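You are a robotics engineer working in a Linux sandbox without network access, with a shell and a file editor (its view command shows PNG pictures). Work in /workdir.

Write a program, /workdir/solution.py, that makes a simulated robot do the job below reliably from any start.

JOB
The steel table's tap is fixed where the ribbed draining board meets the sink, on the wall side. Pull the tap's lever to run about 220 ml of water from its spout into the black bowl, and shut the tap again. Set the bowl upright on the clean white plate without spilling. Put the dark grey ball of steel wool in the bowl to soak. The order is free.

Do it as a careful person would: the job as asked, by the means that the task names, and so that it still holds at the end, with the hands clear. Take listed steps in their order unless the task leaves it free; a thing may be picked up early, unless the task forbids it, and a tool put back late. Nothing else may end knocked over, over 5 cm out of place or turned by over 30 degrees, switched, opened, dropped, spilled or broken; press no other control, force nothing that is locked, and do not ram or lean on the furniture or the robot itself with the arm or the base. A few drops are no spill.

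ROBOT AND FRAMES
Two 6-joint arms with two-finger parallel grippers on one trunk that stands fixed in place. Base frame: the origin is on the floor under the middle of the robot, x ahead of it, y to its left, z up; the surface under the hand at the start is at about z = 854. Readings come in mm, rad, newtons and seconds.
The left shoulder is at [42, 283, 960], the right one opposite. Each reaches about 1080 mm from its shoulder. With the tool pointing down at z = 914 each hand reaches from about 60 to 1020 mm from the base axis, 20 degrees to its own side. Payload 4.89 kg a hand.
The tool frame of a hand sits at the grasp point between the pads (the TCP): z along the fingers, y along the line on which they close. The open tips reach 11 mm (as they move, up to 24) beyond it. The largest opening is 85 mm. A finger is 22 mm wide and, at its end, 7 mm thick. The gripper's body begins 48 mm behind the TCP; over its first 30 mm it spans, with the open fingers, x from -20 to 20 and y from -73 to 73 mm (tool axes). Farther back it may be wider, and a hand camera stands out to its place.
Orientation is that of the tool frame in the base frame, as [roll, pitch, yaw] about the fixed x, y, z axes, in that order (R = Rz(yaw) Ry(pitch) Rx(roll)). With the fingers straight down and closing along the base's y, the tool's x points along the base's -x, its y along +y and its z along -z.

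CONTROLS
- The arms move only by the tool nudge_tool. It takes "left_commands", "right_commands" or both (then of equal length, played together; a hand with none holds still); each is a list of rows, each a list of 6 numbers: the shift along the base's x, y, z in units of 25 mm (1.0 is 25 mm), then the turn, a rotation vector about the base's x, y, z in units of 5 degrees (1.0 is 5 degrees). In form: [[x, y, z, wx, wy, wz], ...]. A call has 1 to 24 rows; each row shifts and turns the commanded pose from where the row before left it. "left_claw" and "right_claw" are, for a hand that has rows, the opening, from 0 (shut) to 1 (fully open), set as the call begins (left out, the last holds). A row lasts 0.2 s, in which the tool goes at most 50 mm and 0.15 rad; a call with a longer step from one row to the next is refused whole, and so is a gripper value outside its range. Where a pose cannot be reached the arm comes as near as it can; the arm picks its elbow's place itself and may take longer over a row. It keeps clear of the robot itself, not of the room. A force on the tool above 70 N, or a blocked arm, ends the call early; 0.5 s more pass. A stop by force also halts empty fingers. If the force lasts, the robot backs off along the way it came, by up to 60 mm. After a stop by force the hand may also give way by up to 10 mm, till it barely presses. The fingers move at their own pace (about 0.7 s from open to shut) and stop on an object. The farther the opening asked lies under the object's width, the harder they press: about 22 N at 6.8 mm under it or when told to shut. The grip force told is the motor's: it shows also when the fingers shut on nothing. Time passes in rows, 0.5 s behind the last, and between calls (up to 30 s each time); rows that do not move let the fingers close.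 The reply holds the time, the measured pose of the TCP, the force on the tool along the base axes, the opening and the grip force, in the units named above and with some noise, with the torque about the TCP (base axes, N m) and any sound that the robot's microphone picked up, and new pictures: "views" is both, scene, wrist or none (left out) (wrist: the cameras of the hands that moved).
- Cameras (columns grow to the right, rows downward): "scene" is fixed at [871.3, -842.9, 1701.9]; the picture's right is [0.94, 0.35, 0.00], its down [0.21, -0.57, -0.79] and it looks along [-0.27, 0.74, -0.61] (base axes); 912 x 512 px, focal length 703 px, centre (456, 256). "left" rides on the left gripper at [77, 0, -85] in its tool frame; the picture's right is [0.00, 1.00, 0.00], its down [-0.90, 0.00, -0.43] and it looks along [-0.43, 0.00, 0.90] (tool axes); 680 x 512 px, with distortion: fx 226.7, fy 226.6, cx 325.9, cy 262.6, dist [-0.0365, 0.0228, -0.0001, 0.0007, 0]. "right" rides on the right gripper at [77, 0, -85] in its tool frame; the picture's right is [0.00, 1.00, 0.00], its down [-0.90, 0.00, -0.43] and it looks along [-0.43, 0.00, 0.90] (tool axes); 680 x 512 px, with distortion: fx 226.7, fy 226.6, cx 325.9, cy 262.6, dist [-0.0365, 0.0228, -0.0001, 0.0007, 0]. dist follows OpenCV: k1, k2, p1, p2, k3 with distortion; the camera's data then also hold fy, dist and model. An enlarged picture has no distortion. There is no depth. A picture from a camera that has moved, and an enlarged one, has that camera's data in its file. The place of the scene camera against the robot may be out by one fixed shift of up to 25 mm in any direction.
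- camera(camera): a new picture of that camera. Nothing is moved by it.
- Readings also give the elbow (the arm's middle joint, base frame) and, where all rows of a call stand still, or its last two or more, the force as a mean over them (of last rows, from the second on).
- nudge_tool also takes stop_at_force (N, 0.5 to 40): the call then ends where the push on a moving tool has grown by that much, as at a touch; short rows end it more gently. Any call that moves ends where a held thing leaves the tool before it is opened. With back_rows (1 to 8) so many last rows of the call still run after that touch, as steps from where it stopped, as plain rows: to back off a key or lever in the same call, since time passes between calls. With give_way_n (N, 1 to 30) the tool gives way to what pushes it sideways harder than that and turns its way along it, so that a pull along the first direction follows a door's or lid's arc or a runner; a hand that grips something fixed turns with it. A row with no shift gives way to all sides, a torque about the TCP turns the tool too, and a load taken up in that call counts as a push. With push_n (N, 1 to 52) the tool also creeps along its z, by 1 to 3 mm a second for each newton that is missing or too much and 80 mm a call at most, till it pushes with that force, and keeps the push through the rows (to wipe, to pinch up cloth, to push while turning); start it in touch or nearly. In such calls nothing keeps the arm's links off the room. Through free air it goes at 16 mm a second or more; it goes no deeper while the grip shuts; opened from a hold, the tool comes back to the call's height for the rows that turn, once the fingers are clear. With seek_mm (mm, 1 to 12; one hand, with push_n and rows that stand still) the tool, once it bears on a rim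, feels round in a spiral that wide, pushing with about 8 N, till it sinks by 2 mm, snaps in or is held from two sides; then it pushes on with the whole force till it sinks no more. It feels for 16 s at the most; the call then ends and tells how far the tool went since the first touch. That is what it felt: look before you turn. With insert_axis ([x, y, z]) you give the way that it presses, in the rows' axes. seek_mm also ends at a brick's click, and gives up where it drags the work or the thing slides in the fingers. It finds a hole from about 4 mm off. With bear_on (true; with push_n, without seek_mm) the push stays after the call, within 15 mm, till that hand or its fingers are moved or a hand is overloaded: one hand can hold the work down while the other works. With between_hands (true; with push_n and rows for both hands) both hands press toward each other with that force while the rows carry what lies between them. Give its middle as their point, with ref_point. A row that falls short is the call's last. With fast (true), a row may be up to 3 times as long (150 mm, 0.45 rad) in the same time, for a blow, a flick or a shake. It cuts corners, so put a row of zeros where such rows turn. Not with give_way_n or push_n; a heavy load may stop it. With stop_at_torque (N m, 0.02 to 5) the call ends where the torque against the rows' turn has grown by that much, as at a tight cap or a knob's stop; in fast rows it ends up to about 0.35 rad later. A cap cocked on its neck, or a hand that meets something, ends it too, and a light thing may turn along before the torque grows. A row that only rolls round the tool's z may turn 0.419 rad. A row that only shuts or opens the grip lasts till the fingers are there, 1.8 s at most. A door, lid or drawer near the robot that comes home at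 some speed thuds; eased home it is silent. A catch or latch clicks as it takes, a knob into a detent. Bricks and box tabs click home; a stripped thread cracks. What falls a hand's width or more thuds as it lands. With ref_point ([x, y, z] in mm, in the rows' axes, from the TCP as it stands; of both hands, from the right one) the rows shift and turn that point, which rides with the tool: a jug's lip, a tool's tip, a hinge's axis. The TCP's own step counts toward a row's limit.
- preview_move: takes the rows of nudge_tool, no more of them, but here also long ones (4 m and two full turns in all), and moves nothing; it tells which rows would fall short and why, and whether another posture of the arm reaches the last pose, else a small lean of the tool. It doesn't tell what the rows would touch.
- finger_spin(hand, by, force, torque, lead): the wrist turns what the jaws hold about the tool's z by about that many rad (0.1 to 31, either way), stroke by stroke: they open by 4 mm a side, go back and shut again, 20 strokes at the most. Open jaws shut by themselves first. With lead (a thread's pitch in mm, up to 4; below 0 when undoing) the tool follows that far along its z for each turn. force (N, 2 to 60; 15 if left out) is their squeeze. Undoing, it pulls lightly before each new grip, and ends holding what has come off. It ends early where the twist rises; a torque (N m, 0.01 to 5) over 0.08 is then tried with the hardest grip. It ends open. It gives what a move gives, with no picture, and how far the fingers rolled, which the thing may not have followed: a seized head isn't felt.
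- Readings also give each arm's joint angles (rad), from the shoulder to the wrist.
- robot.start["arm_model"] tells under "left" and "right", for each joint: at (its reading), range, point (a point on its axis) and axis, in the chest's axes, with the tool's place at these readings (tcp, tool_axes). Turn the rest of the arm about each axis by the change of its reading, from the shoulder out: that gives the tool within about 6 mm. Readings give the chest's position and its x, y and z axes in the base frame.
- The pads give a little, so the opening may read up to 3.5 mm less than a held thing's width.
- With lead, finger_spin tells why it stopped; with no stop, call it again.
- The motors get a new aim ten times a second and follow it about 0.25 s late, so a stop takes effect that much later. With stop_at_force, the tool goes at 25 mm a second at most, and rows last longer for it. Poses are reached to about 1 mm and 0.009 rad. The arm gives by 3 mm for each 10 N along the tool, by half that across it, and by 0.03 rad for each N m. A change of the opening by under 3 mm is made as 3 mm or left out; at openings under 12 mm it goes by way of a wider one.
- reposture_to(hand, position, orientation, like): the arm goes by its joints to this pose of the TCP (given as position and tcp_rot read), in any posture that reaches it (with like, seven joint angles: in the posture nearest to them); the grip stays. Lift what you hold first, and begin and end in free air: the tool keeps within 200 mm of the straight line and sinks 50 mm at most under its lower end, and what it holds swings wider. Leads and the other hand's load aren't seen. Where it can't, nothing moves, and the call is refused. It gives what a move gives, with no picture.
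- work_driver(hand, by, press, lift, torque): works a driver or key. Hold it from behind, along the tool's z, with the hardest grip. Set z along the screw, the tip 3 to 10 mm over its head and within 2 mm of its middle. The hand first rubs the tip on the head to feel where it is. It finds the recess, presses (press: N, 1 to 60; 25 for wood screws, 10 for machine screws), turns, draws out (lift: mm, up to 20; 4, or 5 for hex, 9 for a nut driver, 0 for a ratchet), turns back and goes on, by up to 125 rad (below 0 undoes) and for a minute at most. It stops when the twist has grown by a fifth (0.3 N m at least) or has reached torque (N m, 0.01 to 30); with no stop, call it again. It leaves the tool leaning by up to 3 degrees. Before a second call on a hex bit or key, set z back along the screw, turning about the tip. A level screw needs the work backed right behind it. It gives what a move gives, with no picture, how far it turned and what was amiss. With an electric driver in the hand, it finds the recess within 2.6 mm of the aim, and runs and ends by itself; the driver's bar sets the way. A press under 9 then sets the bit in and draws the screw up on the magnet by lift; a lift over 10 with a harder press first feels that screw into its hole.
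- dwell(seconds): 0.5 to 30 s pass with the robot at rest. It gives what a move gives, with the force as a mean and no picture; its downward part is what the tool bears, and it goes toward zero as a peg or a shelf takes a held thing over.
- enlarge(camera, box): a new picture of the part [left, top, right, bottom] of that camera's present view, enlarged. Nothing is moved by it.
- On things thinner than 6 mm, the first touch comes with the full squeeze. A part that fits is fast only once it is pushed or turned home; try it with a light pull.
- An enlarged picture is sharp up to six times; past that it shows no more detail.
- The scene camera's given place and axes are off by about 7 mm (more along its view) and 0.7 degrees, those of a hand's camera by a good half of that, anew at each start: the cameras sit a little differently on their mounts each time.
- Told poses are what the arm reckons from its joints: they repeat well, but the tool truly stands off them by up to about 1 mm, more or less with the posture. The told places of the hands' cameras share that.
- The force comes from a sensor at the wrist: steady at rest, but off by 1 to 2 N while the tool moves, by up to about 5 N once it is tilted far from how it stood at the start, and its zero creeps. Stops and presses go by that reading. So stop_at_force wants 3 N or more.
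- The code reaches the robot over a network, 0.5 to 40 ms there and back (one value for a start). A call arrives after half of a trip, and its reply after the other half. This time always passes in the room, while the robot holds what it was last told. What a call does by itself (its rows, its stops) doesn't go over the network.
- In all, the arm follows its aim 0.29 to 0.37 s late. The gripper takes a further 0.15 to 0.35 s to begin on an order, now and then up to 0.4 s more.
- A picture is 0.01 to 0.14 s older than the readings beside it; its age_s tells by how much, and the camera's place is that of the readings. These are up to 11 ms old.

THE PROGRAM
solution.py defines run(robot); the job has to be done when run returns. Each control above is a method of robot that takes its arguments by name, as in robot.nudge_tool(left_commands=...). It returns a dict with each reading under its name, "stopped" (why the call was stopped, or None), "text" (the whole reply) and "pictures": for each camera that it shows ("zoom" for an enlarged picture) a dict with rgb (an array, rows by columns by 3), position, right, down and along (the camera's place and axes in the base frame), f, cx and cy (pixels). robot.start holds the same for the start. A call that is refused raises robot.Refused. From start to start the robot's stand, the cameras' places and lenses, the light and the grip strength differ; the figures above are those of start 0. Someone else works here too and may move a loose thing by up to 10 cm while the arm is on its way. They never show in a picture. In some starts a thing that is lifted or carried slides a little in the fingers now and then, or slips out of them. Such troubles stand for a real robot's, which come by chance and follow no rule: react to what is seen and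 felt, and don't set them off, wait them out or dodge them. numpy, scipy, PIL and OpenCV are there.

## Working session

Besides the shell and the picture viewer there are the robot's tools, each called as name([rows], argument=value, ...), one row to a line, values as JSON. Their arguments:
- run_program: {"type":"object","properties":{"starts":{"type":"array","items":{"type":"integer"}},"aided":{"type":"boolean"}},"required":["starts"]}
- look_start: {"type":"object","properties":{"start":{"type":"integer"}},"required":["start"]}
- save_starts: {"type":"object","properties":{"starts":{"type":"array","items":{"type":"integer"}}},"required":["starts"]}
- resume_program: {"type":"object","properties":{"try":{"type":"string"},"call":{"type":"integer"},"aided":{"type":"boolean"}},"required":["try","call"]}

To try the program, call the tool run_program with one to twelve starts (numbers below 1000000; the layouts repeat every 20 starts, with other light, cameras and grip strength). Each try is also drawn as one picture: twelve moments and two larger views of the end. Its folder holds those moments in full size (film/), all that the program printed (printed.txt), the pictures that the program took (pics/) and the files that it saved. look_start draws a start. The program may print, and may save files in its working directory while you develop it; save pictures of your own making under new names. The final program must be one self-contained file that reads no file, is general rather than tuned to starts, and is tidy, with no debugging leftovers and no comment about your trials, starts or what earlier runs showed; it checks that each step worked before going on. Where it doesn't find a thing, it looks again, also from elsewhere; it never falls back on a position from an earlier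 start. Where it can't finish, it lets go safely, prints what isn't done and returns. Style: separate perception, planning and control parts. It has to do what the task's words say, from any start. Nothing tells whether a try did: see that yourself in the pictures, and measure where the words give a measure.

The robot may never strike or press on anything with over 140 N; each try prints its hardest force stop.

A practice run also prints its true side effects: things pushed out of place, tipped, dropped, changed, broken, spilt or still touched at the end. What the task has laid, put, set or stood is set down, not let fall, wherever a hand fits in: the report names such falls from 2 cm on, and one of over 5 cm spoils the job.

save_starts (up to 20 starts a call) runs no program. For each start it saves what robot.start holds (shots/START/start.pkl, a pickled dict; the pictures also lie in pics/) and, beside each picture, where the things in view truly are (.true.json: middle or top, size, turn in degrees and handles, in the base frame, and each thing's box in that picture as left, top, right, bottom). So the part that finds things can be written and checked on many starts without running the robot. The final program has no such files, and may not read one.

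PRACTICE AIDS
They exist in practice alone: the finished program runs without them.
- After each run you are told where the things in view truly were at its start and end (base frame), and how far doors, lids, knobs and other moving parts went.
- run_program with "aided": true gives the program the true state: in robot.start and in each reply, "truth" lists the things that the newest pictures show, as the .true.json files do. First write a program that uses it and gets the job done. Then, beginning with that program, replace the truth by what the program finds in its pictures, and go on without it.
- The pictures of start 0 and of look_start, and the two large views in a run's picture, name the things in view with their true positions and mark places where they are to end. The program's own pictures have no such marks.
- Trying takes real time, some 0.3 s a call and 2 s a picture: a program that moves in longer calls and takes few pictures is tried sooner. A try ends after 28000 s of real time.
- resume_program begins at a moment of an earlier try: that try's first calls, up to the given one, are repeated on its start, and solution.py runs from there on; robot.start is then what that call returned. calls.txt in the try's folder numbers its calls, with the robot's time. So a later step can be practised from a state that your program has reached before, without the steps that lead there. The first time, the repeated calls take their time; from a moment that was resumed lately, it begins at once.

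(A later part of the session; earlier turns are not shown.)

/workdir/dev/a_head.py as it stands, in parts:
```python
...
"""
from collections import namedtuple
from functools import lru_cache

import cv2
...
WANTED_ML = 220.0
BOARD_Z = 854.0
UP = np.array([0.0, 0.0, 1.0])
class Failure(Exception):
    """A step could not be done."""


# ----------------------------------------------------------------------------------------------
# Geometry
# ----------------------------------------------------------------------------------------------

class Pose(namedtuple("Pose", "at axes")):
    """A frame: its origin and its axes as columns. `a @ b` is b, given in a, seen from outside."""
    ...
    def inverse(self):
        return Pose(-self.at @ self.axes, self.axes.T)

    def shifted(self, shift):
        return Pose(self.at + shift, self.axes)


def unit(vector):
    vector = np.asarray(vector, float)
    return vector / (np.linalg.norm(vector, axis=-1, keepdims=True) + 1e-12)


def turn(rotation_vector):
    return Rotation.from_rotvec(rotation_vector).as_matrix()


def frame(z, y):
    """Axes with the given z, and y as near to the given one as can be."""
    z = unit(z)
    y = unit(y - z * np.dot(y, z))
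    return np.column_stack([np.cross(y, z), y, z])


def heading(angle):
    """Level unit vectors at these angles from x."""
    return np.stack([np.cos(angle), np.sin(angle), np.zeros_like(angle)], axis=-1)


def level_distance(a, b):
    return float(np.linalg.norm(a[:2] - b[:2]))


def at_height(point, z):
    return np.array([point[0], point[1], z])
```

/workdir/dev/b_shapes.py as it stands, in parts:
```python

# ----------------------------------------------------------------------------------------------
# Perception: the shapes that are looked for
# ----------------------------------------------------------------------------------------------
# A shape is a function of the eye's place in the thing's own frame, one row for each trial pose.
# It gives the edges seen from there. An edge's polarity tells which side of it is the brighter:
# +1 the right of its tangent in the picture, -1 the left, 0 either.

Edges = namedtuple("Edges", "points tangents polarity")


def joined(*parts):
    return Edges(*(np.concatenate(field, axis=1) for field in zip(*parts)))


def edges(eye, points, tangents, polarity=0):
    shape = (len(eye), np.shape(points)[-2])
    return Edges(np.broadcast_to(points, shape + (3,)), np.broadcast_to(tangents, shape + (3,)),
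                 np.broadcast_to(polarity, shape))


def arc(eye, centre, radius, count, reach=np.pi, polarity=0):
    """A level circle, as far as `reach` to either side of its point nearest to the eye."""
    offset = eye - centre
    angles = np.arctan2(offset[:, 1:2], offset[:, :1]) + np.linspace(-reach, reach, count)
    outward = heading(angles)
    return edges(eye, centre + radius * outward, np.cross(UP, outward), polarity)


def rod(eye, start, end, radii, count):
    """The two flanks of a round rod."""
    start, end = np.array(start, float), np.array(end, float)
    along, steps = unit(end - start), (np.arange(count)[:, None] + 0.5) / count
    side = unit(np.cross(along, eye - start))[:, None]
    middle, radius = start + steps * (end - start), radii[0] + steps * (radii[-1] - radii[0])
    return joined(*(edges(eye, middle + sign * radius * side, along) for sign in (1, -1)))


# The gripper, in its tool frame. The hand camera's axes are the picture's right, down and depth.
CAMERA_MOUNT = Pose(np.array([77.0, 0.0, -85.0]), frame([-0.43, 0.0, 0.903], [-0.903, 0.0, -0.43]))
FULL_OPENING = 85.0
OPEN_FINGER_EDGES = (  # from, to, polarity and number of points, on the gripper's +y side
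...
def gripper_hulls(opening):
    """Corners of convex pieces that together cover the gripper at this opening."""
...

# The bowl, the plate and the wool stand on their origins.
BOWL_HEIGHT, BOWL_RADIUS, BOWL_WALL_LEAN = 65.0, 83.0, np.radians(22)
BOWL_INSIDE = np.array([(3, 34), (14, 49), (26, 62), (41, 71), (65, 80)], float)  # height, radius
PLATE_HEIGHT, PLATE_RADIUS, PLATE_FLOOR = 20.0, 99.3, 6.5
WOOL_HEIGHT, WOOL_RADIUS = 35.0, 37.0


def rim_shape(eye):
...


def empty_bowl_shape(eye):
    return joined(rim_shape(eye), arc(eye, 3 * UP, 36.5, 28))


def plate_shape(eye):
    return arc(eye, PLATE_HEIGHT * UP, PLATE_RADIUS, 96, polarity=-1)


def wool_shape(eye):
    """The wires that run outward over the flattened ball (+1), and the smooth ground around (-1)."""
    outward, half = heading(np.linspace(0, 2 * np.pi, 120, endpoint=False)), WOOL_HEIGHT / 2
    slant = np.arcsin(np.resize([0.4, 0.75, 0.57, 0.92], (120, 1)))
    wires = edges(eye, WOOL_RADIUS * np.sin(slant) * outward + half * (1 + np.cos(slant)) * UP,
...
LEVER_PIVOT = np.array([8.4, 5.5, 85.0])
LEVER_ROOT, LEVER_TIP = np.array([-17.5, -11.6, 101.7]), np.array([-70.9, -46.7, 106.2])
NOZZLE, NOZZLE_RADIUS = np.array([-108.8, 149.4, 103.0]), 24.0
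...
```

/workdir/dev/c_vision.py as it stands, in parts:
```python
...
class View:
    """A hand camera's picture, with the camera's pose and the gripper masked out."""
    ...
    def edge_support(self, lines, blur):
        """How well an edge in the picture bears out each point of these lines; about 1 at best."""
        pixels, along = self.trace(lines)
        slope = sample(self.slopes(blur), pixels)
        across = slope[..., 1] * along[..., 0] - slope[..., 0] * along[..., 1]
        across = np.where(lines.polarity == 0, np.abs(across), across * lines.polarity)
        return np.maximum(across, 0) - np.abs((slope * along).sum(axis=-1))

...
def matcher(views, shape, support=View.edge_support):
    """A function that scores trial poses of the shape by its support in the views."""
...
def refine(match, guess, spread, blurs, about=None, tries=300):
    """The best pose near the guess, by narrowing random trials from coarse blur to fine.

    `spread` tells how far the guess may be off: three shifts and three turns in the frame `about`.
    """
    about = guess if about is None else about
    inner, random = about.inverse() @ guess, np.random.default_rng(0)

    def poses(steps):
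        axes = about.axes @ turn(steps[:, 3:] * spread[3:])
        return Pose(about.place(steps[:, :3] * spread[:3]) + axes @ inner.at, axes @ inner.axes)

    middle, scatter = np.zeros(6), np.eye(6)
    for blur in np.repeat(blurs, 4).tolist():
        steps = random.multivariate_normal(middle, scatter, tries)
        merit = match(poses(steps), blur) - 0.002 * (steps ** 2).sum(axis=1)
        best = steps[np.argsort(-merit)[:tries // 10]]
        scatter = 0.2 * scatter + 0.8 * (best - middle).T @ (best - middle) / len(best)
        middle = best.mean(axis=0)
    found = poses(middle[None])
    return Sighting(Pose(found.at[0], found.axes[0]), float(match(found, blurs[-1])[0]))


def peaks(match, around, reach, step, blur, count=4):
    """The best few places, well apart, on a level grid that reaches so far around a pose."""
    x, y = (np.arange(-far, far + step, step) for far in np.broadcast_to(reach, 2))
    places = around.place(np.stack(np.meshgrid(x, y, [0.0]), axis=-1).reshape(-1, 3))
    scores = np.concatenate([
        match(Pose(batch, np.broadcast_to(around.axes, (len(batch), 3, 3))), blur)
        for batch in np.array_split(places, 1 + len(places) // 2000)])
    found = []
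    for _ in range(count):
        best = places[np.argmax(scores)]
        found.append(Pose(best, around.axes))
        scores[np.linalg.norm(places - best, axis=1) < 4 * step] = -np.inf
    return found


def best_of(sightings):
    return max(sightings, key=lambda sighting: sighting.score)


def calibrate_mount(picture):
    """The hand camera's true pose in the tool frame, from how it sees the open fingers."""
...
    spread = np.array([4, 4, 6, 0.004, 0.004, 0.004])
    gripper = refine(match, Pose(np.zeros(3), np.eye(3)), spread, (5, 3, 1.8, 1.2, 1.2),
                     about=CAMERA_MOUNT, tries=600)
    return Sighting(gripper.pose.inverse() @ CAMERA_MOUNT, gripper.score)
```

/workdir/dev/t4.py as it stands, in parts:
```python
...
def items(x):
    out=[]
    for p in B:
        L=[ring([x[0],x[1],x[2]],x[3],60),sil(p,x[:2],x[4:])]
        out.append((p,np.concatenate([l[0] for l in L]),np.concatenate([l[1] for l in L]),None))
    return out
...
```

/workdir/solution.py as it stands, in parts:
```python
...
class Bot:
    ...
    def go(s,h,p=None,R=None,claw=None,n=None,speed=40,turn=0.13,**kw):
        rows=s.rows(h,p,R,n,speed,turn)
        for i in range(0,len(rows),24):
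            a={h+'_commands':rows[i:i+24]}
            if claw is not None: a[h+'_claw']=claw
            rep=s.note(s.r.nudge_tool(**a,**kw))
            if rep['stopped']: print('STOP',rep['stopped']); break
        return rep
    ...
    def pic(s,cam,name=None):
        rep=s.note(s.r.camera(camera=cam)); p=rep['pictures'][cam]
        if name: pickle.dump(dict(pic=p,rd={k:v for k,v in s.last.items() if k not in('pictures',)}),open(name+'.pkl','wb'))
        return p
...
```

```bash
cd /workdir/dev; python3 - <<'EOF'
s=open('b_shapes.py').read()
i=s.index("# The bowl, the plate"); j=s.index("def plate_shape")
s=s[:i]+'''# The bowl, the plate and the wool stand on their origins.
BOWL_HEIGHT, BOWL_RADIUS, BOWL_WALL_LEAN = 65.0, 83.0, np.radians(22)
PLATE_HEIGHT, PLATE_RADIUS, PLATE_FLOOR = 20.0, 99.3, 6.5
WOOL_HEIGHT, WOOL_RADIUS = 35.0, 37.0

# The bowl's inside from its floor up: heights, the radius at each, and the ml that it holds so far.
LEVELS = np.arange(4.5, 60, 0.25)
LEVEL_RADII = np.interp(LEVELS, [4.5, 14, 26, 41, 65], [36, 48, 61, 71, 80])
LEVEL_ML = np.cumsum(np.pi * LEVEL_RADII ** 2 * 0.25) / 1000


def rim_shape(eye):
    """The rim's outer edge, and on the near side the inner edge of its lighter top."""
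    return joined(arc(eye, BOWL_HEIGHT * UP, BOWL_RADIUS - 1.0, 72),
                  arc(eye, BOWL_HEIGHT * UP, BOWL_RADIUS - 3.6, 28, reach=1.5, polarity=1))


def bowl_shape(eye, water_ml):
    """The rim, and the edge of the water or of the bare floor."""
    level, radius = (np.interp(water_ml, LEVEL_ML, table) for table in (LEVELS, LEVEL_RADII))
    return joined(rim_shape(eye), arc(eye, level * UP, radius, 32))


'''+s[j:]
open('b_shapes.py','w').write(s)
s=open('a_head.py').read()
s=s.replace("from collections import namedtuple\nfrom functools import lru_cache\n","import time\nfrom collections import namedtuple\nfrom functools import lru_cache, partial\n")
s=s.replace('''    """A step could not be done."""
''','''    """A step could not be done."""


class Slipped(Failure):
    """A held thing has left the fingers."""
''')
open('a_head.py','w').write(s)
s=open('c_vision.py').read()
s=s[:s.index("def calibrate_mount")]
s=s.replace('''def peaks(match, around, reach, step, blur, count=4):''','''def peaks(match, around, reach, step, count):''').replace("(len(batch), 3, 3))), blur)","(len(batch), 3, 3))), 2.5)")
s+='''# ----------------------------------------------------------------------------------------------
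# Perception: finding things
# ----------------------------------------------------------------------------------------------

Thing = namedtuple("Thing", "name shape support least_score")
PLATE = Thing("plate", plate_shape, View.edge_support, 0.2)
WOOL = Thing("steel wool", wool_shape, View.wire_support, 0.45)


def bowl_with(water_ml):
    return Thing("bowl", partial(bowl_shape, water_ml=water_ml), View.edge_support, 0.2)


def calibrate_mount(picture):
    """The hand camera's true pose in the tool frame, from how it sees the open fingers."""
    match = matcher([View(picture, CAMERA_MOUNT)], open_gripper_shape)
    gripper = refine(match, Pose(np.zeros(3), np.eye(3)), [4, 4, 6, 0.004, 0.004, 0.004],
                     (5, 3, 1.8, 1.2, 1.2), about=CAMERA_MOUNT, tries=600)
    return gripper.pose.inverse() @ CAMERA_MOUNT if gripper.score > 0.25 else None


def locate(views, thing, near, reach):
    """Where the thing stands, at the height of `near` and within reach of it; None if unseen."""
    match = matcher(views, thing.shape, thing.support)
    distance = min(np.linalg.norm(view.camera.at - near) for view in views)
    step = max(2.5, 4 * distance / views[0].picture["f"])
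    found = best_of(refine(match, guess, [step, step, 0, 0, 0, 0], (2.0, 1.2), tries=120)
                    for guess in peaks(match, Pose(near, np.eye(3)), reach, step, 3))
    return found.pose.at if found.score > thing.least_score else None


def locate_tap(views):
    """The tap's rough pose on the table ahead; None unless one place clearly fits best."""
    match, ahead = matcher(views, tap_shape), np.array([800.0, 0.0, BOARD_Z])
    found = [refine(match, guess, [6, 6, 0, 0, 0, 0.05], (2.0, 1.2), tries=120)
             for yaw in np.linspace(-0.25, 0.25, 5)
             for guess in peaks(match, Pose(ahead, turn(yaw * UP)), (250, 400), 8, 2)]
    best = best_of(found)
    rival = max((other.score for other in found
                 if level_distance(other.pose.at, best.pose.at) > 50), default=0.0)
    return best.pose if best.score > max(0.17, 1.2 * rival) else None


def refine_tap(views, rough):
    """The tap's exact pose from near views; None unless it shows there with its lever down."""
    whole = matcher(views, tap_shape)
    tap = best_of(refine(whole, guess, [4, 4, 2, 0, 0, 0.02], (2.0, 1.2))
                  for guess in peaks(whole, rough, 24, 3, 2)).pose
    mixer = refine(matcher(views, mixer_shape), tap, [2, 2, 2, 0, 0, 0.005], (1.2, 1.0))
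    return mixer.pose if mixer.score > 0.2 else None


def bowl_in_hand(view, tool, grasped):
    """The bowl's pose in the tool frame, given how it lay when grasped; None if it is not there.

    The pads hold the wall flat, so the bowl can slide along the fingers but turn only a little.
    """
    match = matcher([view], rim_shape)
    found = best_of(refine(match, tool @ grasped.shifted([0, 0, slide]),
                           [2, 0.6, 6, 0.012, 0.025, 0.005], (2.0, 1.4, 1.0), about=tool, tries=200)
                    for slide in (0, 10, 20, 30))
    return tool.inverse() @ found.pose if found.score > 0.1 else None


def water_seen(view, bowl):
    """The ml in the bowl, from the level circle of the water's edge; None if none shows."""
    outward = heading(np.linspace(0, 2 * np.pi, 90, endpoint=False))
    shores = bowl.place(LEVELS[:, None] * UP)[:, None] + LEVEL_RADII[:, None, None] * outward
    scores = view.edge_support(Edges(shores, np.cross(UP, outward), -1), 1.2).mean(axis=1)
    return float(LEVEL_ML[np.argmax(scores)]) if scores.max() > 0.14 else None
'''
s=s.replace('''    inner, random = about.inverse() @ guess, np.random.default_rng(0)
''','''    inner, spread, random = about.inverse() @ guess, np.array(spread), np.random.default_rng(0)
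''')
open('c_vision.py','w').write(s)
EOF
cat > d_plan.py <<'EOF'


# ----------------------------------------------------------------------------------------------
# Planning: poses and routes
# ----------------------------------------------------------------------------------------------

FINGERS_DOWN = frame(-UP, np.array([0.0, 1.0, 0.0]))
SHUT_FINGERTIP = 24.0  # how far the shut fingers reach beyond the TCP

# Lifts of the carried bowl: clear of what lies on the board, or under the nozzle and the lever.
HIGH_LIFT, LOW_LIFT = 42.0, NOZZLE[2] - BOWL_HEIGHT - 11

# Places in the tap's frame: two near views of the tap, and overhead views of the draining board.
TAP_EYES = ((-215, 0, 235), (-120, -190, 235))
BOARD_STATIONS = ((-170, -190, 280), (-280, -290, 240), (-260, -60, 260), (-110, -250, 240))


def aiming(eye, target):
    """The tool pose that puts its camera at `eye`, with the target just beyond the fingertips."""
    sight = unit(target - eye)
    sideways = unit(np.cross(UP, sight))
    axes = frame(turn(np.radians(13.5) * sideways) @ sight, sideways)
    return Pose(eye - axes @ CAMERA_MOUNT.at, axes)


def survey_poses(attempt):
    """Poses of the left and the right hand, near the robot, to look for the tap from."""
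    shift = (0, -130, 130)[attempt]
    target = np.array([800.0, 60 + 2 * shift, BOARD_Z + 40])
    return [aiming(np.array([360.0, y + shift, BOARD_Z + 300]), target) for y in (190, -170)]


def left_rest(tap):
    return tap @ Pose(np.array([-330.0, 200, 320]), FINGERS_DOWN)


def right_rest(tap):
    """Out of the left arm's way, with a view over the draining board."""
    return aiming(tap.place([-190, -490, 290]), tap.place([-90, -210, 0]))


def backed_off(pose, distance):
    return pose.shifted(-distance * pose.axes[:, 2])


def rim_grasp():
    """The tool's pose in the bowl's frame: astride the wall, on the side away from the tap."""
    outward = heading(np.radians(150))
    axes = frame(-np.sin(BOWL_WALL_LEAN) * outward - np.cos(BOWL_WALL_LEAN) * UP, outward)
    return Pose((BOWL_RADIUS - 1) * outward + BOWL_HEIGHT * UP + 11 * axes[:, 2], axes)


def bowl_approach(tap, place):
    """The poses by which the left hand comes down on the rim of a bowl standing there."""
    grasp = Pose(place, tap.axes) @ rim_grasp()
    return [backed_off(grasp, 100).shifted(40 * UP), backed_off(grasp, 48), grasp]


def grip_depth(held):
    """How much of the wall lies between the pads, for this pose of the bowl in the tool frame."""
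    return SHUT_FINGERTIP - held.place(backed_off(rim_grasp(), 11).at)[2]


def route_to_spout(tap, place):
    """Level way points of the bowl from the board, round the lever, to under the nozzle."""
    lane = NOZZLE[0] - BOWL_RADIUS - NOZZLE_RADIUS - 18
    corner = max(tap.inverse().place(place)[1], LEVER_TIP[1] - 40)
    return [place, tap.place([lane, corner, 0]), tap.place([lane, NOZZLE[1], 0]), tap.place(NOZZLE)]


def carrying_height(tap, start, end):
    """The height of the bowl's foot on this leg: low wherever the tap hangs over the rim."""
    way = tap.inverse().place(np.linspace(start, end, 30))[:, :2]
    overhangs = [(NOZZLE, NOZZLE_RADIUS), (LEVER_TIP, 5), ((LEVER_TIP + LEVER_ROOT) / 2, 5)]
    gap = min(np.linalg.norm(way - at[:2], axis=1).min() - radius for at, radius in overhangs)
    return tap.at[2] + (HIGH_LIFT if gap > BOWL_RADIUS + 12 else LOW_LIFT)


def lever_grasp(tap):
    """Leaning along the lever from its free end, with a finger on either side of it."""
    along = unit(at_height(LEVER_TIP - LEVER_ROOT, 0))
    axes = frame(-np.sin(0.6) * along - np.cos(0.6) * UP, np.cross(along, UP))
    return tap @ backed_off(Pose(LEVER_TIP - 17 * along - 2 * UP, axes), 10)


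def lever_raised(tap, grasp, angle):
    """The pose of the hand that holds the lever, with the lever pulled up by this angle."""
    pivot = Pose(tap.place(LEVER_PIVOT), lever_grasp(tap).axes)
    return pivot @ Pose(np.zeros(3), turn([0, angle, 0])) @ pivot.inverse() @ grasp


def wool_approach(bowl_place, place):
    """The poses by which the right hand comes down on the wool, its flat side to the bowl."""
    across = unit(np.cross(UP, bowl_place - place))
    axes = frame(-UP, across if across[1] > 0 else -across)
    return [Pose(place + height * UP, axes) for height in (170, 70, WOOL_HEIGHT / 2)]
EOF
cat > e_ctrl.py <<'EOF'


# ----------------------------------------------------------------------------------------------
# Control: one hand
# ----------------------------------------------------------------------------------------------

ROW_SECONDS, ROW_TURN, MOST_ROWS = 0.2, 0.14, 24


class Hand:
    """An arm with its gripper, force sensor and camera. Both hands share one set of readings."""

    def __init__(self, robot, side, readings):
        self.robot, self.side, self.readings = robot, side, readings
        self.mount = CAMERA_MOUNT

    def read(self, name):
        return self.readings[f"{self.side}_{name}"]

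    @property
    def pose(self):
        return Pose(np.array(self.read("position"), float),
                    Rotation.from_euler("xyz", self.read("tcp_rot")).as_matrix())

    @property
    def opening(self):
        return self.read("opening")

    def play(self, rows, opening=None, **options):
        """Play these rows (mm and rad); the result tells why they were cut short, if they were."""
        rows = np.array(rows, float) / ([25] * 3 + [np.radians(5)] * 3)
        options[f"{self.side}_commands"] = rows.tolist()
        if opening is not None:
            options[f"{self.side}_claw"] = opening / FULL_OPENING
        reply = self.robot.nudge_tool(**options)
        self.readings.update(reply)
        return reply["stopped"]

    def step_to(self, goal):
        """The shift and the rotation vector that lead from the tool's pose to the goal."""
        spin = Rotation.from_matrix(goal.axes @ self.pose.axes.T).as_rotvec()
        return np.concatenate([goal.at - self.pose.at, spin])

    def move(self, goal, opening=None, speed=230.0, **options):
        """Go straight to the goal, easing in and out, at no more than `speed` mm a second."""
        step = self.step_to(goal)
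        count = 1.5 * max(np.linalg.norm(step[:3]) / (speed * ROW_SECONDS),
                          np.linalg.norm(step[3:]) / ROW_TURN)
        legs = int(count / (MOST_ROWS - 1)) + 1
        share = np.linspace(0, 1, int(count / legs) + 2)
        rows = np.diff(share * share * (3 - 2 * share), append=1)[:, None] * step / legs
        for _ in range(legs):
            stopped = self.play(rows, opening, **options)
            if stopped:
                raise Failure(f"the {self.side} hand was stopped: {stopped}")
        miss = self.step_to(goal)
        if np.linalg.norm(miss[:3]) > 8 or np.linalg.norm(miss[3:]) > 0.08:
            raise Failure(f"the {self.side} hand cannot reach its goal")

    def grip(self, opening, rise=0.0):
        """Drive the fingers to this opening, raising the hand meanwhile by `rise`."""
        self.play(np.outer([0, 0.3, 0.4, 0.3, 0, 0], [0, 0, rise, 0, 0, 0]), opening)

    def force(self, seconds=0.5):
        """The mean force on the tool while the robot rests."""
        self.readings.update(self.robot.dwell(seconds=seconds))
        return np.array(self.read("mean force"))

    def load(self):
        return -self.force()[2]

    def picture(self):
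        return self.robot.camera(camera=self.side)["pictures"][self.side]

    def look(self):
        tool = self.pose
        return View(self.picture(), tool @ self.mount,
                    [tool.place(hull) for hull in gripper_hulls(self.opening)])

    def calibrate(self):
        """Measure how the camera sits on its mount; the fingers must be fully open."""
        self.mount = calibrate_mount(self.picture()) or CAMERA_MOUNT
EOF
cat > f_job.py <<'EOF'


# ----------------------------------------------------------------------------------------------
# Control: the job
# ----------------------------------------------------------------------------------------------

NEWTON_PER_ML = 0.00981
SHORT_ML = 15.0  # a bowl that lacks more than this is topped up
LEVER_LAG = 0.8  # seconds of flow that pass in the calls that open and shut the tap
CARRY_SPEED, CARRY_LEG = 110.0, 90.0
WOOL_GRIP = 46.0


class Job:
    """The steps of the job, and what is known of the things in it."""

    def __init__(self, robot):
        self.readings = dict(robot.start)
        self.left, self.right = (Hand(robot, side, self.readings) for side in ("left", "right"))
        self.tap = self.bowl = self.plate = self.wool = None
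        self.tap_views = []
        self.held = None  # the bowl's pose in the left tool frame, while it is held
        self.lever_grip = None  # the right hand's pose on the shut lever, while it holds it
        self.holding_wool = False
        self.lever_angle, self.flow = np.radians(7), None
        self.water, self.tap_shut, self.on_plate, self.soaking = 0.0, True, False, False

    def undone(self):
        checks = (("running the water into the bowl", self.water > WANTED_ML - SHORT_ML),
                  ("shutting the tap", self.tap_shut),
                  ("setting the bowl on the plate", self.on_plate),
                  ("putting the steel wool in the bowl", self.soaking))
        return [step for step, done in checks if not done]

    def do(self):
        self.find_tap()
        self.bowl, self.plate = self.search(bowl_with(0)), self.search(PLATE)
        for _ in range(6):
            try:
                if not self.on_plate:
                    self.bring_bowl_to_plate()
                elif not self.soaking:
                    self.bring_wool_to_bowl()
            except Slipped as mishap:
                print(f"{mishap}; looking for it again")
                self.withdraw()
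            self.inspect()
            if not self.undone():
                return

    # Looking ------------------------------------------------------------------------------

    def find_tap(self):
        for hand in (self.left, self.right):
            hand.grip(FULL_OPENING)
            hand.calibrate()
        views = []
        for attempt in range(3):
            for hand, pose in zip((self.left, self.right), survey_poses(attempt)):
                hand.move(pose)
                views.append(hand.look())
            rough = locate_tap(views)
            if rough is None:
                continue
            self.left.move(left_rest(rough))
            self.tap_views = []
            for eye in TAP_EYES:
                self.right.move(aiming(rough.place(eye), rough.place([-30, 10, 80])))
                self.tap_views.append(self.right.look())
            self.tap = refine_tap(self.tap_views, rough)
            if self.tap is not None:
                return
            self.right.move(right_rest(rough))
        raise Failure("the tap is not to be seen")

    def search(self, thing, heights=(0.0,)):
        """Look for a thing from over the draining board, from one place after another."""
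        for station in BOARD_STATIONS:
            self.right.move(self.tap @ Pose(np.array(station, float), FINGERS_DOWN), FULL_OPENING)
            view = self.right.look()
            for height in heights:
                middle = at_height(self.tap.place([-170, -170, 0]), BOARD_Z + height)
                place = locate([view], thing, middle, (230, 260))
                if place is not None:
                    return place
        raise Failure(f"the {thing.name} is not to be seen")

    def home_in(self, hand, opening, thing, place, approach):
        """Take the hand through the approach's poses, and follow the thing if it is moved."""
        for _ in range(5):
            hand.move(approach(place)[0], opening)
            for stage, next_stage in ((0, 1), (1, 2), (2, None)):
                seen = locate([hand.look()], thing, place, 130)
                if seen is None or level_distance(seen, place) > (25, 12, 7)[stage]:
                    break
                if next_stage is None:
                    return place
                place = seen
                hand.move(approach(place)[next_stage], speed=150 / next_stage)
            for pose in approach(place)[:stage][::-1]:
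                hand.move(pose, speed=120)
            if seen is None:
                self.withdraw()
                seen = self.search(thing, [place[2] - BOARD_Z])
                self.right.move(right_rest(self.tap))
            place = seen
        raise Failure(f"the {thing.name} does not stay in place")

    def inspect(self):
        """See from above whether the bowl stands on the plate and the wool lies in it."""
        self.plate = self.search(PLATE)
        bowl = self.search(bowl_with(self.water), [PLATE_FLOOR, 0.0])
        self.on_plate = self.water > 0 and level_distance(bowl, self.plate) < 20
        self.bowl = at_height(bowl, BOARD_Z + PLATE_FLOOR * self.on_plate)
        afloat = self.bowl + (np.interp(self.water, LEVEL_ML, LEVELS) - 7) * UP
        self.soaking = locate([self.right.look()], WOOL, afloat, 35) is not None

    # The bowl -----------------------------------------------------------------------------

    def bring_bowl_to_plate(self):
        self.right.move(right_rest(self.tap))
        self.take_bowl()
        if self.water < WANTED_ML - SHORT_ML:
            self.carry_along(route_to_spout(self.tap, self.bowl))
            self.fill_bowl()
            self.right.move(right_rest(self.tap))
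            self.carry_along(route_to_spout(self.tap, self.plate)[:0:-1])
        self.bring_over_plate()
        self.set_bowl_down(at_height(self.plate, BOARD_Z + PLATE_FLOOR))
        self.withdraw()

    def take_bowl(self):
        self.bowl = self.home_in(self.left, 42, bowl_with(self.water), self.bowl,
                                 partial(bowl_approach, self.tap))
        self.left.grip(0)
        self.check_bowl_hold()

    def check_bowl_hold(self):
        """Measure how the bowl lies in the fingers now."""
        pinched = 1.8 < self.left.opening < 12
        self.held = pinched and bowl_in_hand(self.left.look(), self.left.pose,
                                             rim_grasp().inverse()) or None
        if self.held is None:
            raise Slipped("the bowl is not in the fingers")

    @property
    def held_bowl(self):
        return self.left.pose @ self.held

    def carry_to(self, place):
        """Carry the bowl upright to this place in short legs, making up for any slide."""
        for _ in range(12):
            way = place - self.held_bowl.at
            if np.linalg.norm(way) < 3:
                return
            leg = way / np.ceil(np.linalg.norm(way) / CARRY_LEG)
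            goal = Pose(at_height(self.held_bowl.at + leg, place[2]), self.tap.axes)
            try:
                self.left.move(goal @ self.held.inverse(), speed=CARRY_SPEED)
            finally:
                self.check_bowl_hold()
        raise Failure("the bowl does not keep still in the fingers")

    def carry_along(self, route):
        for place in route:
            start = self.held_bowl.at
            if level_distance(start, place) > 5:
                height = carrying_height(self.tap, start, place)
                self.carry_to(at_height(start, height))
                self.carry_to(at_height(place, height))

    def bring_over_plate(self):
        """Bring the bowl over the plate's middle, and follow the plate if it is moved."""
        views = [self.right.look()]
        for _ in range(5):
            seen = locate(views, PLATE, self.plate, 130)
            if seen is None:
                self.carry_along(route_to_spout(self.tap, self.plate)[1:3])
                seen = self.search(PLATE)
                self.right.move(right_rest(self.tap))
            self.plate = seen
            if level_distance(self.held_bowl.at, self.plate) <= 5:
                return
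            self.carry_along([self.plate])
            views = [self.left.look(), self.right.look()]
        raise Failure("the plate does not stay in place")

    def set_bowl_down(self, place):
        """Lower the bowl in small steps until the ground takes its weight, and let go."""
        self.carry_to(place + 16 * UP)
        carried = self.left.load()
        for _ in range(16):
            self.left.play([[0, 0, -2, 0, 0, 0]])
            if carried - self.left.load() > 1.5 + NEWTON_PER_ML * self.water * 0.6:
                break
        else:
            raise Failure("nothing bears the bowl")
        self.bowl, self.held = place, None
        self.left.grip(34)

    # The tap ------------------------------------------------------------------------------

    def fill_bowl(self):
        self.take_lever()
        for _ in range(5):
            self.run_water()
            if self.water > WANTED_ML - SHORT_ML:
                break
        else:
            raise Failure("the tap does not fill the bowl")
        self.release_lever()

    def take_lever(self):
        self.right.move(backed_off(lever_grasp(self.tap), 100), 34)
        tap = refine_tap(self.tap_views + 2 * [self.right.look()], self.tap)
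        if tap is None:
            raise Failure("the tap's lever is not to be seen")
        self.tap = tap
        self.right.move(backed_off(lever_grasp(tap), 45))
        self.right.move(lever_grasp(tap), speed=25, stop_at_force=10)
        free = self.right.force()
        self.right.grip(0)
        self.lever_grip = self.right.pose
        if not 5 < self.right.opening < 14:
            raise Failure("the lever is not in the fingers")
        across = self.lever_grip.axes[:, 1]
        for _ in range(3):
            push = np.dot(self.right.force() - free, across)
            if abs(push) < 4:
                break
            self.right.play([np.concatenate([0.15 * push * across, np.zeros(3)])])
        self.lever_grip = self.right.pose

    def turn_lever(self, angle):
        step = self.right.step_to(lever_raised(self.tap, self.lever_grip, angle))
        self.right.play([step / 2] * 2 if np.linalg.norm(step[3:]) < 2 * ROW_TURN else [step / 4] * 4)

    def run_water(self):
        """Open the tap until the missing water has run, and shut it.

        The scale's zero jumps whenever an arm moves, so what has run is taken from how fast the
        weight grows. The level in the hand's camera checks it.
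        """
        self.tap_shut = False
        self.turn_lever(self.lever_angle)
        began, times, loads, level = self.readings["time"] - LEVER_LAG, [], [], self.water
        flow, left_over = self.flow, (WANTED_ML - self.water) / self.flow - LEVER_LAG if self.flow else 9
        while left_over > 1.2:
            level = water_seen(self.left.look(), self.held_bowl) or level
            loads.append(self.left.load())
            times.append(self.readings["time"] - began)
            if len(times) >= 4:
                flow = max(theilslopes(loads, times)[0] / NEWTON_PER_ML,
                           (level - self.water - 20) / times[-1])
            if flow is not None:
                left_over = (WANTED_ML - self.water) / flow - times[-1] if flow > 6 else 0
        time.sleep(max(0.0, left_over))
        ran = max(0.0, flow) * (max(times, default=LEVER_LAG) + max(0.0, left_over))
        self.shut_tap()
        self.check_bowl_hold()
        seen = water_seen(self.left.look(), self.held_bowl)
        self.water += ran
        if seen is not None and abs(seen - self.water) > 30:
            self.water = seen
        self.flow = flow if flow > 6 else None
        if self.flow is None:
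            self.lever_angle += np.radians(3)

    def shut_tap(self):
        """Push the lever down on its stop, and a little further for as long as the bowl gains."""
        for beyond in np.radians([1, 2.5, 4]):
            self.turn_lever(-beyond)
            loads = [self.left.load() for _ in range(5)]
            self.tap_shut = np.median(np.diff(loads)) < 0.05
            if self.tap_shut:
                return
        raise Failure("the water keeps running")

    def release_lever(self):
        self.lever_grip = None
        self.right.grip(34)
        self.right.move(backed_off(self.right.pose, 100), speed=120)

    # The steel wool -----------------------------------------------------------------------

    def bring_wool_to_bowl(self):
        self.wool = self.home_in(self.right, FULL_OPENING, WOOL, self.search(WOOL),
                                 partial(wool_approach, self.bowl))
        self.right.grip(WOOL_GRIP, rise=8)
        self.holding_wool = True
        grasp = self.right.pose
        under_tool = grasp.at[2] - self.wool[2]
        high = self.bowl[2] + BOWL_HEIGHT + 22 + under_tool
        self.carry_wool(at_height(grasp.at, high))
        for _ in range(5):
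            self.carry_wool(at_height(self.bowl, high))
            seen = locate([self.right.look()], bowl_with(self.water), self.bowl, 130)
            if seen is None:
                raise Failure("the bowl is not under the steel wool")
            settled, self.bowl = level_distance(seen, self.bowl) < 6, seen
            if settled:
                break
        self.carry_wool(self.bowl + (18 + under_tool) * UP)
        self.holding_wool = False
        self.right.grip(76)
        self.right.move(backed_off(self.right.pose, 100), speed=100)

    def carry_wool(self, place):
        try:
            self.right.move(Pose(place, self.right.pose.axes), speed=CARRY_SPEED)
        finally:
            if self.right.read("grasp_force") < 3:
                self.holding_wool = False
                raise Slipped("the steel wool is not in the fingers")

    # Clearing away ------------------------------------------------------------------------

    def withdraw(self):
        """Take both empty hands up and out of the way."""
        for hand, rest in ((self.right, right_rest), (self.left, left_rest)):
            if hand.pose.at[2] < BOARD_Z + 150:
                hand.move(backed_off(hand.pose, 90), max(34, hand.opening), speed=120)
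            hand.move(rest(self.tap), FULL_OPENING)


def run(robot):
    job = Job(robot)
    try:
        job.do()
    except (Failure, robot.Refused) as reason:
        print(f"Giving up: {reason}")
    job.withdraw()
    print("Not done: " + "; ".join(job.undone()) if job.undone() else "Done.")
EOF
cat > z_spy.py <<'EOF'


# ---- development wrapper
import pickle, os
np.set_printoptions(precision=1,suppress=True,linewidth=170)
NAMES={'bowl':'plastic bowl','plate':'side plate','steel wool':'steel scourer'}
LOG=open('log.txt','w')
def log(*a): print('%6.1f'%SPY.t,*a,file=LOG,flush=True)
class Spy:
    def __init__(s,r):
        s.r=r; s.start=r.start; s.Refused=r.Refused; s.truth={}; s.prev={}; s.rd={}; s.t=0; s.n=0; s.calls=0; s.note(r.start,'start')
    def note(s,rep,what):
        if 'left_position' in rep: s.rd.update({k:v for k,v in rep.items() if k not in('pictures','truth','arm_model')}); s.t=rep['time']
        tr=rep.get('truth') or []
        if isinstance(tr,dict): tr=tr.get('things',[])
        for t in tr:
            n=t['name']
            if n in NAMES.values():
                h='right' if n=='steel scourer' else 'left'
                rel=Pose(np.array(s.rd[h+'_position']),Rotation.from_euler('xyz',s.rd[h+'_tcp_rot']).as_matrix()).inverse().place(t['centre']); c=np.array(t['centre'])
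                if n in s.prev:
                    c0,r0=s.prev[n]
                    if np.linalg.norm(c-c0)>3.5 and np.linalg.norm(rel-r0)>4: log('EVENT',n,c0,'->',c,'rel',r0,'->',rel,'tilt',t['tilt'],'open',s.rd[h+'_opening'])
                s.prev[n]=(c,rel)
            s.truth[n]=t
        if rep.get('stopped'): log('STOPPED',what,rep['stopped'])
        return rep
    def __getattr__(s,name):
        def f(**k):
            s.calls+=1; rep=s.note(getattr(s.r,name)(**k),name)
            if name=='camera':
                s.n+=1; h=k['camera']; pic=dict(rep['pictures'][h]); pic['rgb']=cv2.imencode('.png',pic['rgb'])[1]
                pickle.dump(dict(pic=pic,side=h,rd=dict(s.rd),truth=dict(s.truth),mount=[tuple(JOB.left.mount),tuple(JOB.right.mount)][h=='right']),open('v%03d.pkl'%s.n,'wb'))
            return rep
        return f
def foot(n):
    t=SPY.truth.get(n); return None if t is None else np.array(t['centre'])-UP*t['size'][2]/2
LAST=[]
def wrap(name,after):
    g=globals(); f=g[name]
    def w(*a,**k):
        LAST.clear(); r=f(*a,**k); after(r,*a,**k); return r
    g[name]=w
_refine=refine
def refine(*a,**k):
    r=_refine(*a,**k); LAST.append(r); return r
def scores(): 
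    b=max(LAST,key=lambda s:s.score); return '%.2f/%.2f'%(b.score,max([s.score for s in LAST if np.linalg.norm(s.pose.at-b.pose.at)>40]+[0]))
def _loc(r,views,thing,near,reach):
    f=foot(NAMES[thing.name]); log('v%03d'%SPY.n,'locate',thing.name,r,scores(),'' if f is None or r is None else 'err %s'%(r-f))
wrap('locate',_loc)
def _tap(r,views,*a):
    t=SPY.truth.get('spray spout'); e=''
    if t and r: e='err %s'%(r.at-(np.array(t['pivot'])-[802,134,940]+[759.7,139.1,854]))
    log('v%03d'%SPY.n,'tap',None if r is None else (r.at,round(float(np.degrees(r.axes[1,0])),1)),scores(),'last %.2f'%LAST[-1].score,e)
wrap('locate_tap',_tap); wrap('refine_tap',_tap)
def _held(r,view,tool,g):
    t=SPY.truth.get('plastic bowl')
    if r is None: log('v%03d'%SPY.n,'held None',scores()); return
    b=tool@r; log('v%03d'%SPY.n,'held',b.at,'depth %.1f tilt %.1f'%(grip_depth(r),np.degrees(np.arccos(b.axes[2,2]))),scores(),'open',SPY.rd['left_opening'],'' if t is None else 'err %s tilt %s'%(b.place(UP*32.5)-t['centre'],t['tilt']))
wrap('bowl_in_hand',_held)
wrap('water_seen',lambda r,*a: log('v%03d'%SPY.n,'water seen',r and round(r)))
wrap('calibrate_mount',lambda r,*a: log('mount',r and r.at,scores()))
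def wrapm(cls,name,after):
    f=getattr(cls,name)
    def w(s,*a,**k):
        r=f(s,*a,**k); after(s,r,*a,**k); return r
    setattr(cls,name,w)
wrapm(Hand,'force',lambda s,r,*a,**k: log(s.side,'force',np.round(r,2).tolist(),'z',s.pose.at[2]))
wrapm(Hand,'grip',lambda s,r,*a,**k: log(s.side,'grip',a,'->',s.opening,s.read('grasp_force'),'F',s.read('force'),s.pose.at))
wrapm(Job,'run_water',lambda s,r: (log('WATER',round(s.water),'flow',s.flow),print('water',round(s.water),'flow',s.flow and round(s.flow,1))))
wrapm(Job,'turn_lever',lambda s,r,a: log('lever',round(np.degrees(a),1),s.right.read('force'),s.right.read('wrist_torque'),[t.get('now') for n,t in SPY.truth.items() if 'lever' in n]))
wrapm(Job,'carry_wool',lambda s,r,a: log('wool carried',s.right.pose.at,s.right.opening,s.right.read('grasp_force')))
wrapm(Job,'inspect',lambda s,r: log('INSPECT',s.undone(),'calls',SPY.calls))
_init=Job.__init__
def _i(s,r):
    global JOB
    JOB=s; _init(s,r)
Job.__init__=_i
_run=run
def run(robot):
    global SPY
    SPY=Spy.__new__(Spy); SPY.t=0; SPY.__init__(robot); _run(SPY)
EOF
cat > build.sh <<'EOF'
#!/bin/bash
cd /workdir/dev
cat a_head.py b_shapes.py c_vision.py d_plan.py e_ctrl.py f_job.py > final.py
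if [ "$1" = final ]; then cp final.py ../solution.py; else cat final.py ${1:-z_spy.py} > ../solution.py; fi
python3 -m py_compile ../solution.py && rm -rf ../__pycache__ && wc -l final.py
EOF
chmod +x build.sh; ./build.sh; df -h /workdir | tail -1
```

```text
936 final.py
/dev/vda        252G  1.9G   80G   3% /
```

run_program(starts=[8], aided=true)

```text
start 8: the program ran to its end; ended at 218 s after 178 calls; force stops 0; side effects: none; picture: runs/010_start8/film.png
truly, at the start (base frame, mm): plastic bowl middle [560.0, 50.0, 887.0], turned -90.0 degrees; side plate middle [690.0, -90.0, 864.0], turned -90.0 degrees; steel scourer middle [470.0, -140.0, 871.0], turned -90.0 degrees; spray button middle [634.0, 287.0, 1018.0], slid to -0.0 (shut 0.0, open 3.0); spray spout middle [721.0, 219.0, 1171.0], turned to -0.0 degrees (shut 0.0, open 75.0); paint flake middle [375.0, 245.0, 851.0], turned -30.0 degrees; paint flake middle [479.0, -62.0, 856.0], turned -69.0 degrees; paint flake middle [542.0, -66.0, 861.0], turned -16.0 degrees; tap lever middle [755.0, 136.0, 949.0], turned to -0.0 degrees (shut 0.0, open 24.0); plastic scraper middle [564.0, -271.0, 864.0], turned -74.0 degrees; paint flake middle [481.0, 32.0, 853.0], turned -94.0 degrees; small ladle middle [613.0, -305.0, 883.0], turned -72.0 degrees; paint flake middle [790.0, 117.0, 852.0], turned -58.0 degrees
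truly, at the end (base frame, mm): plastic bowl middle [687.0, -92.0, 893.0], turned -87.0 degrees; side plate middle [690.0, -90.0, 864.0], turned -90.0 degrees; steel scourer middle [685.0, -93.0, 901.0], turned -91.0 degrees; small ladle middle [613.0, -305.0, 883.0], turned -72.0 degrees; plastic scraper middle [564.0, -271.0, 864.0], turned -74.0 degrees; spray button middle [634.0, 287.0, 1018.0], slid to -0.0 (shut 0.0, open 3.0); large ladle middle [674.0, -327.0, 891.0], turned -72.0 degrees; spray head middle [880.0, -285.0, 1013.0], turned -90.0 degrees; spray trigger middle [880.0, -305.0, 1121.0], turned to -0.0 degrees (shut 0.0, open 20.0); spray bottle middle [880.0, -274.0, 983.0], turned -90.0 degrees; spray spout middle [721.0, 219.0, 1171.0], turned to -0.0 degrees (shut 0.0, open 75.0); paint flake middle [542.0, -66.0, 861.0], turned -16.0 degrees; paint flake middle [479.0, -62.0, 856.0], turned -69.0 degrees; paint flake middle [481.0, 32.0, 853.0], turned -94.0 degrees; tap lever middle [755.0, 136.0, 949.0], turned to 0.3 degrees (shut 0.0, open 24.0)
truly, parts that move: spray button slides from 0 (shut) to 3 (open) mm: -0 at the start, -0 to -0 on the way, -0 at the end; spray spout turns from 0 (shut) to 75 (open) degrees: -0 at the start, -0 to -0 on the way, -0 at the end; tap lever turns from 0 (shut) to 24 (open) degrees: -0 at the start, -0 to 6.4 on the way, 0.3 at the end; spray trigger turns from 0 (shut) to 20 (open) degrees: -0 at the start, -0 to -0 on the way, -0 at the end
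water 220 flow 16.7
Done.
```

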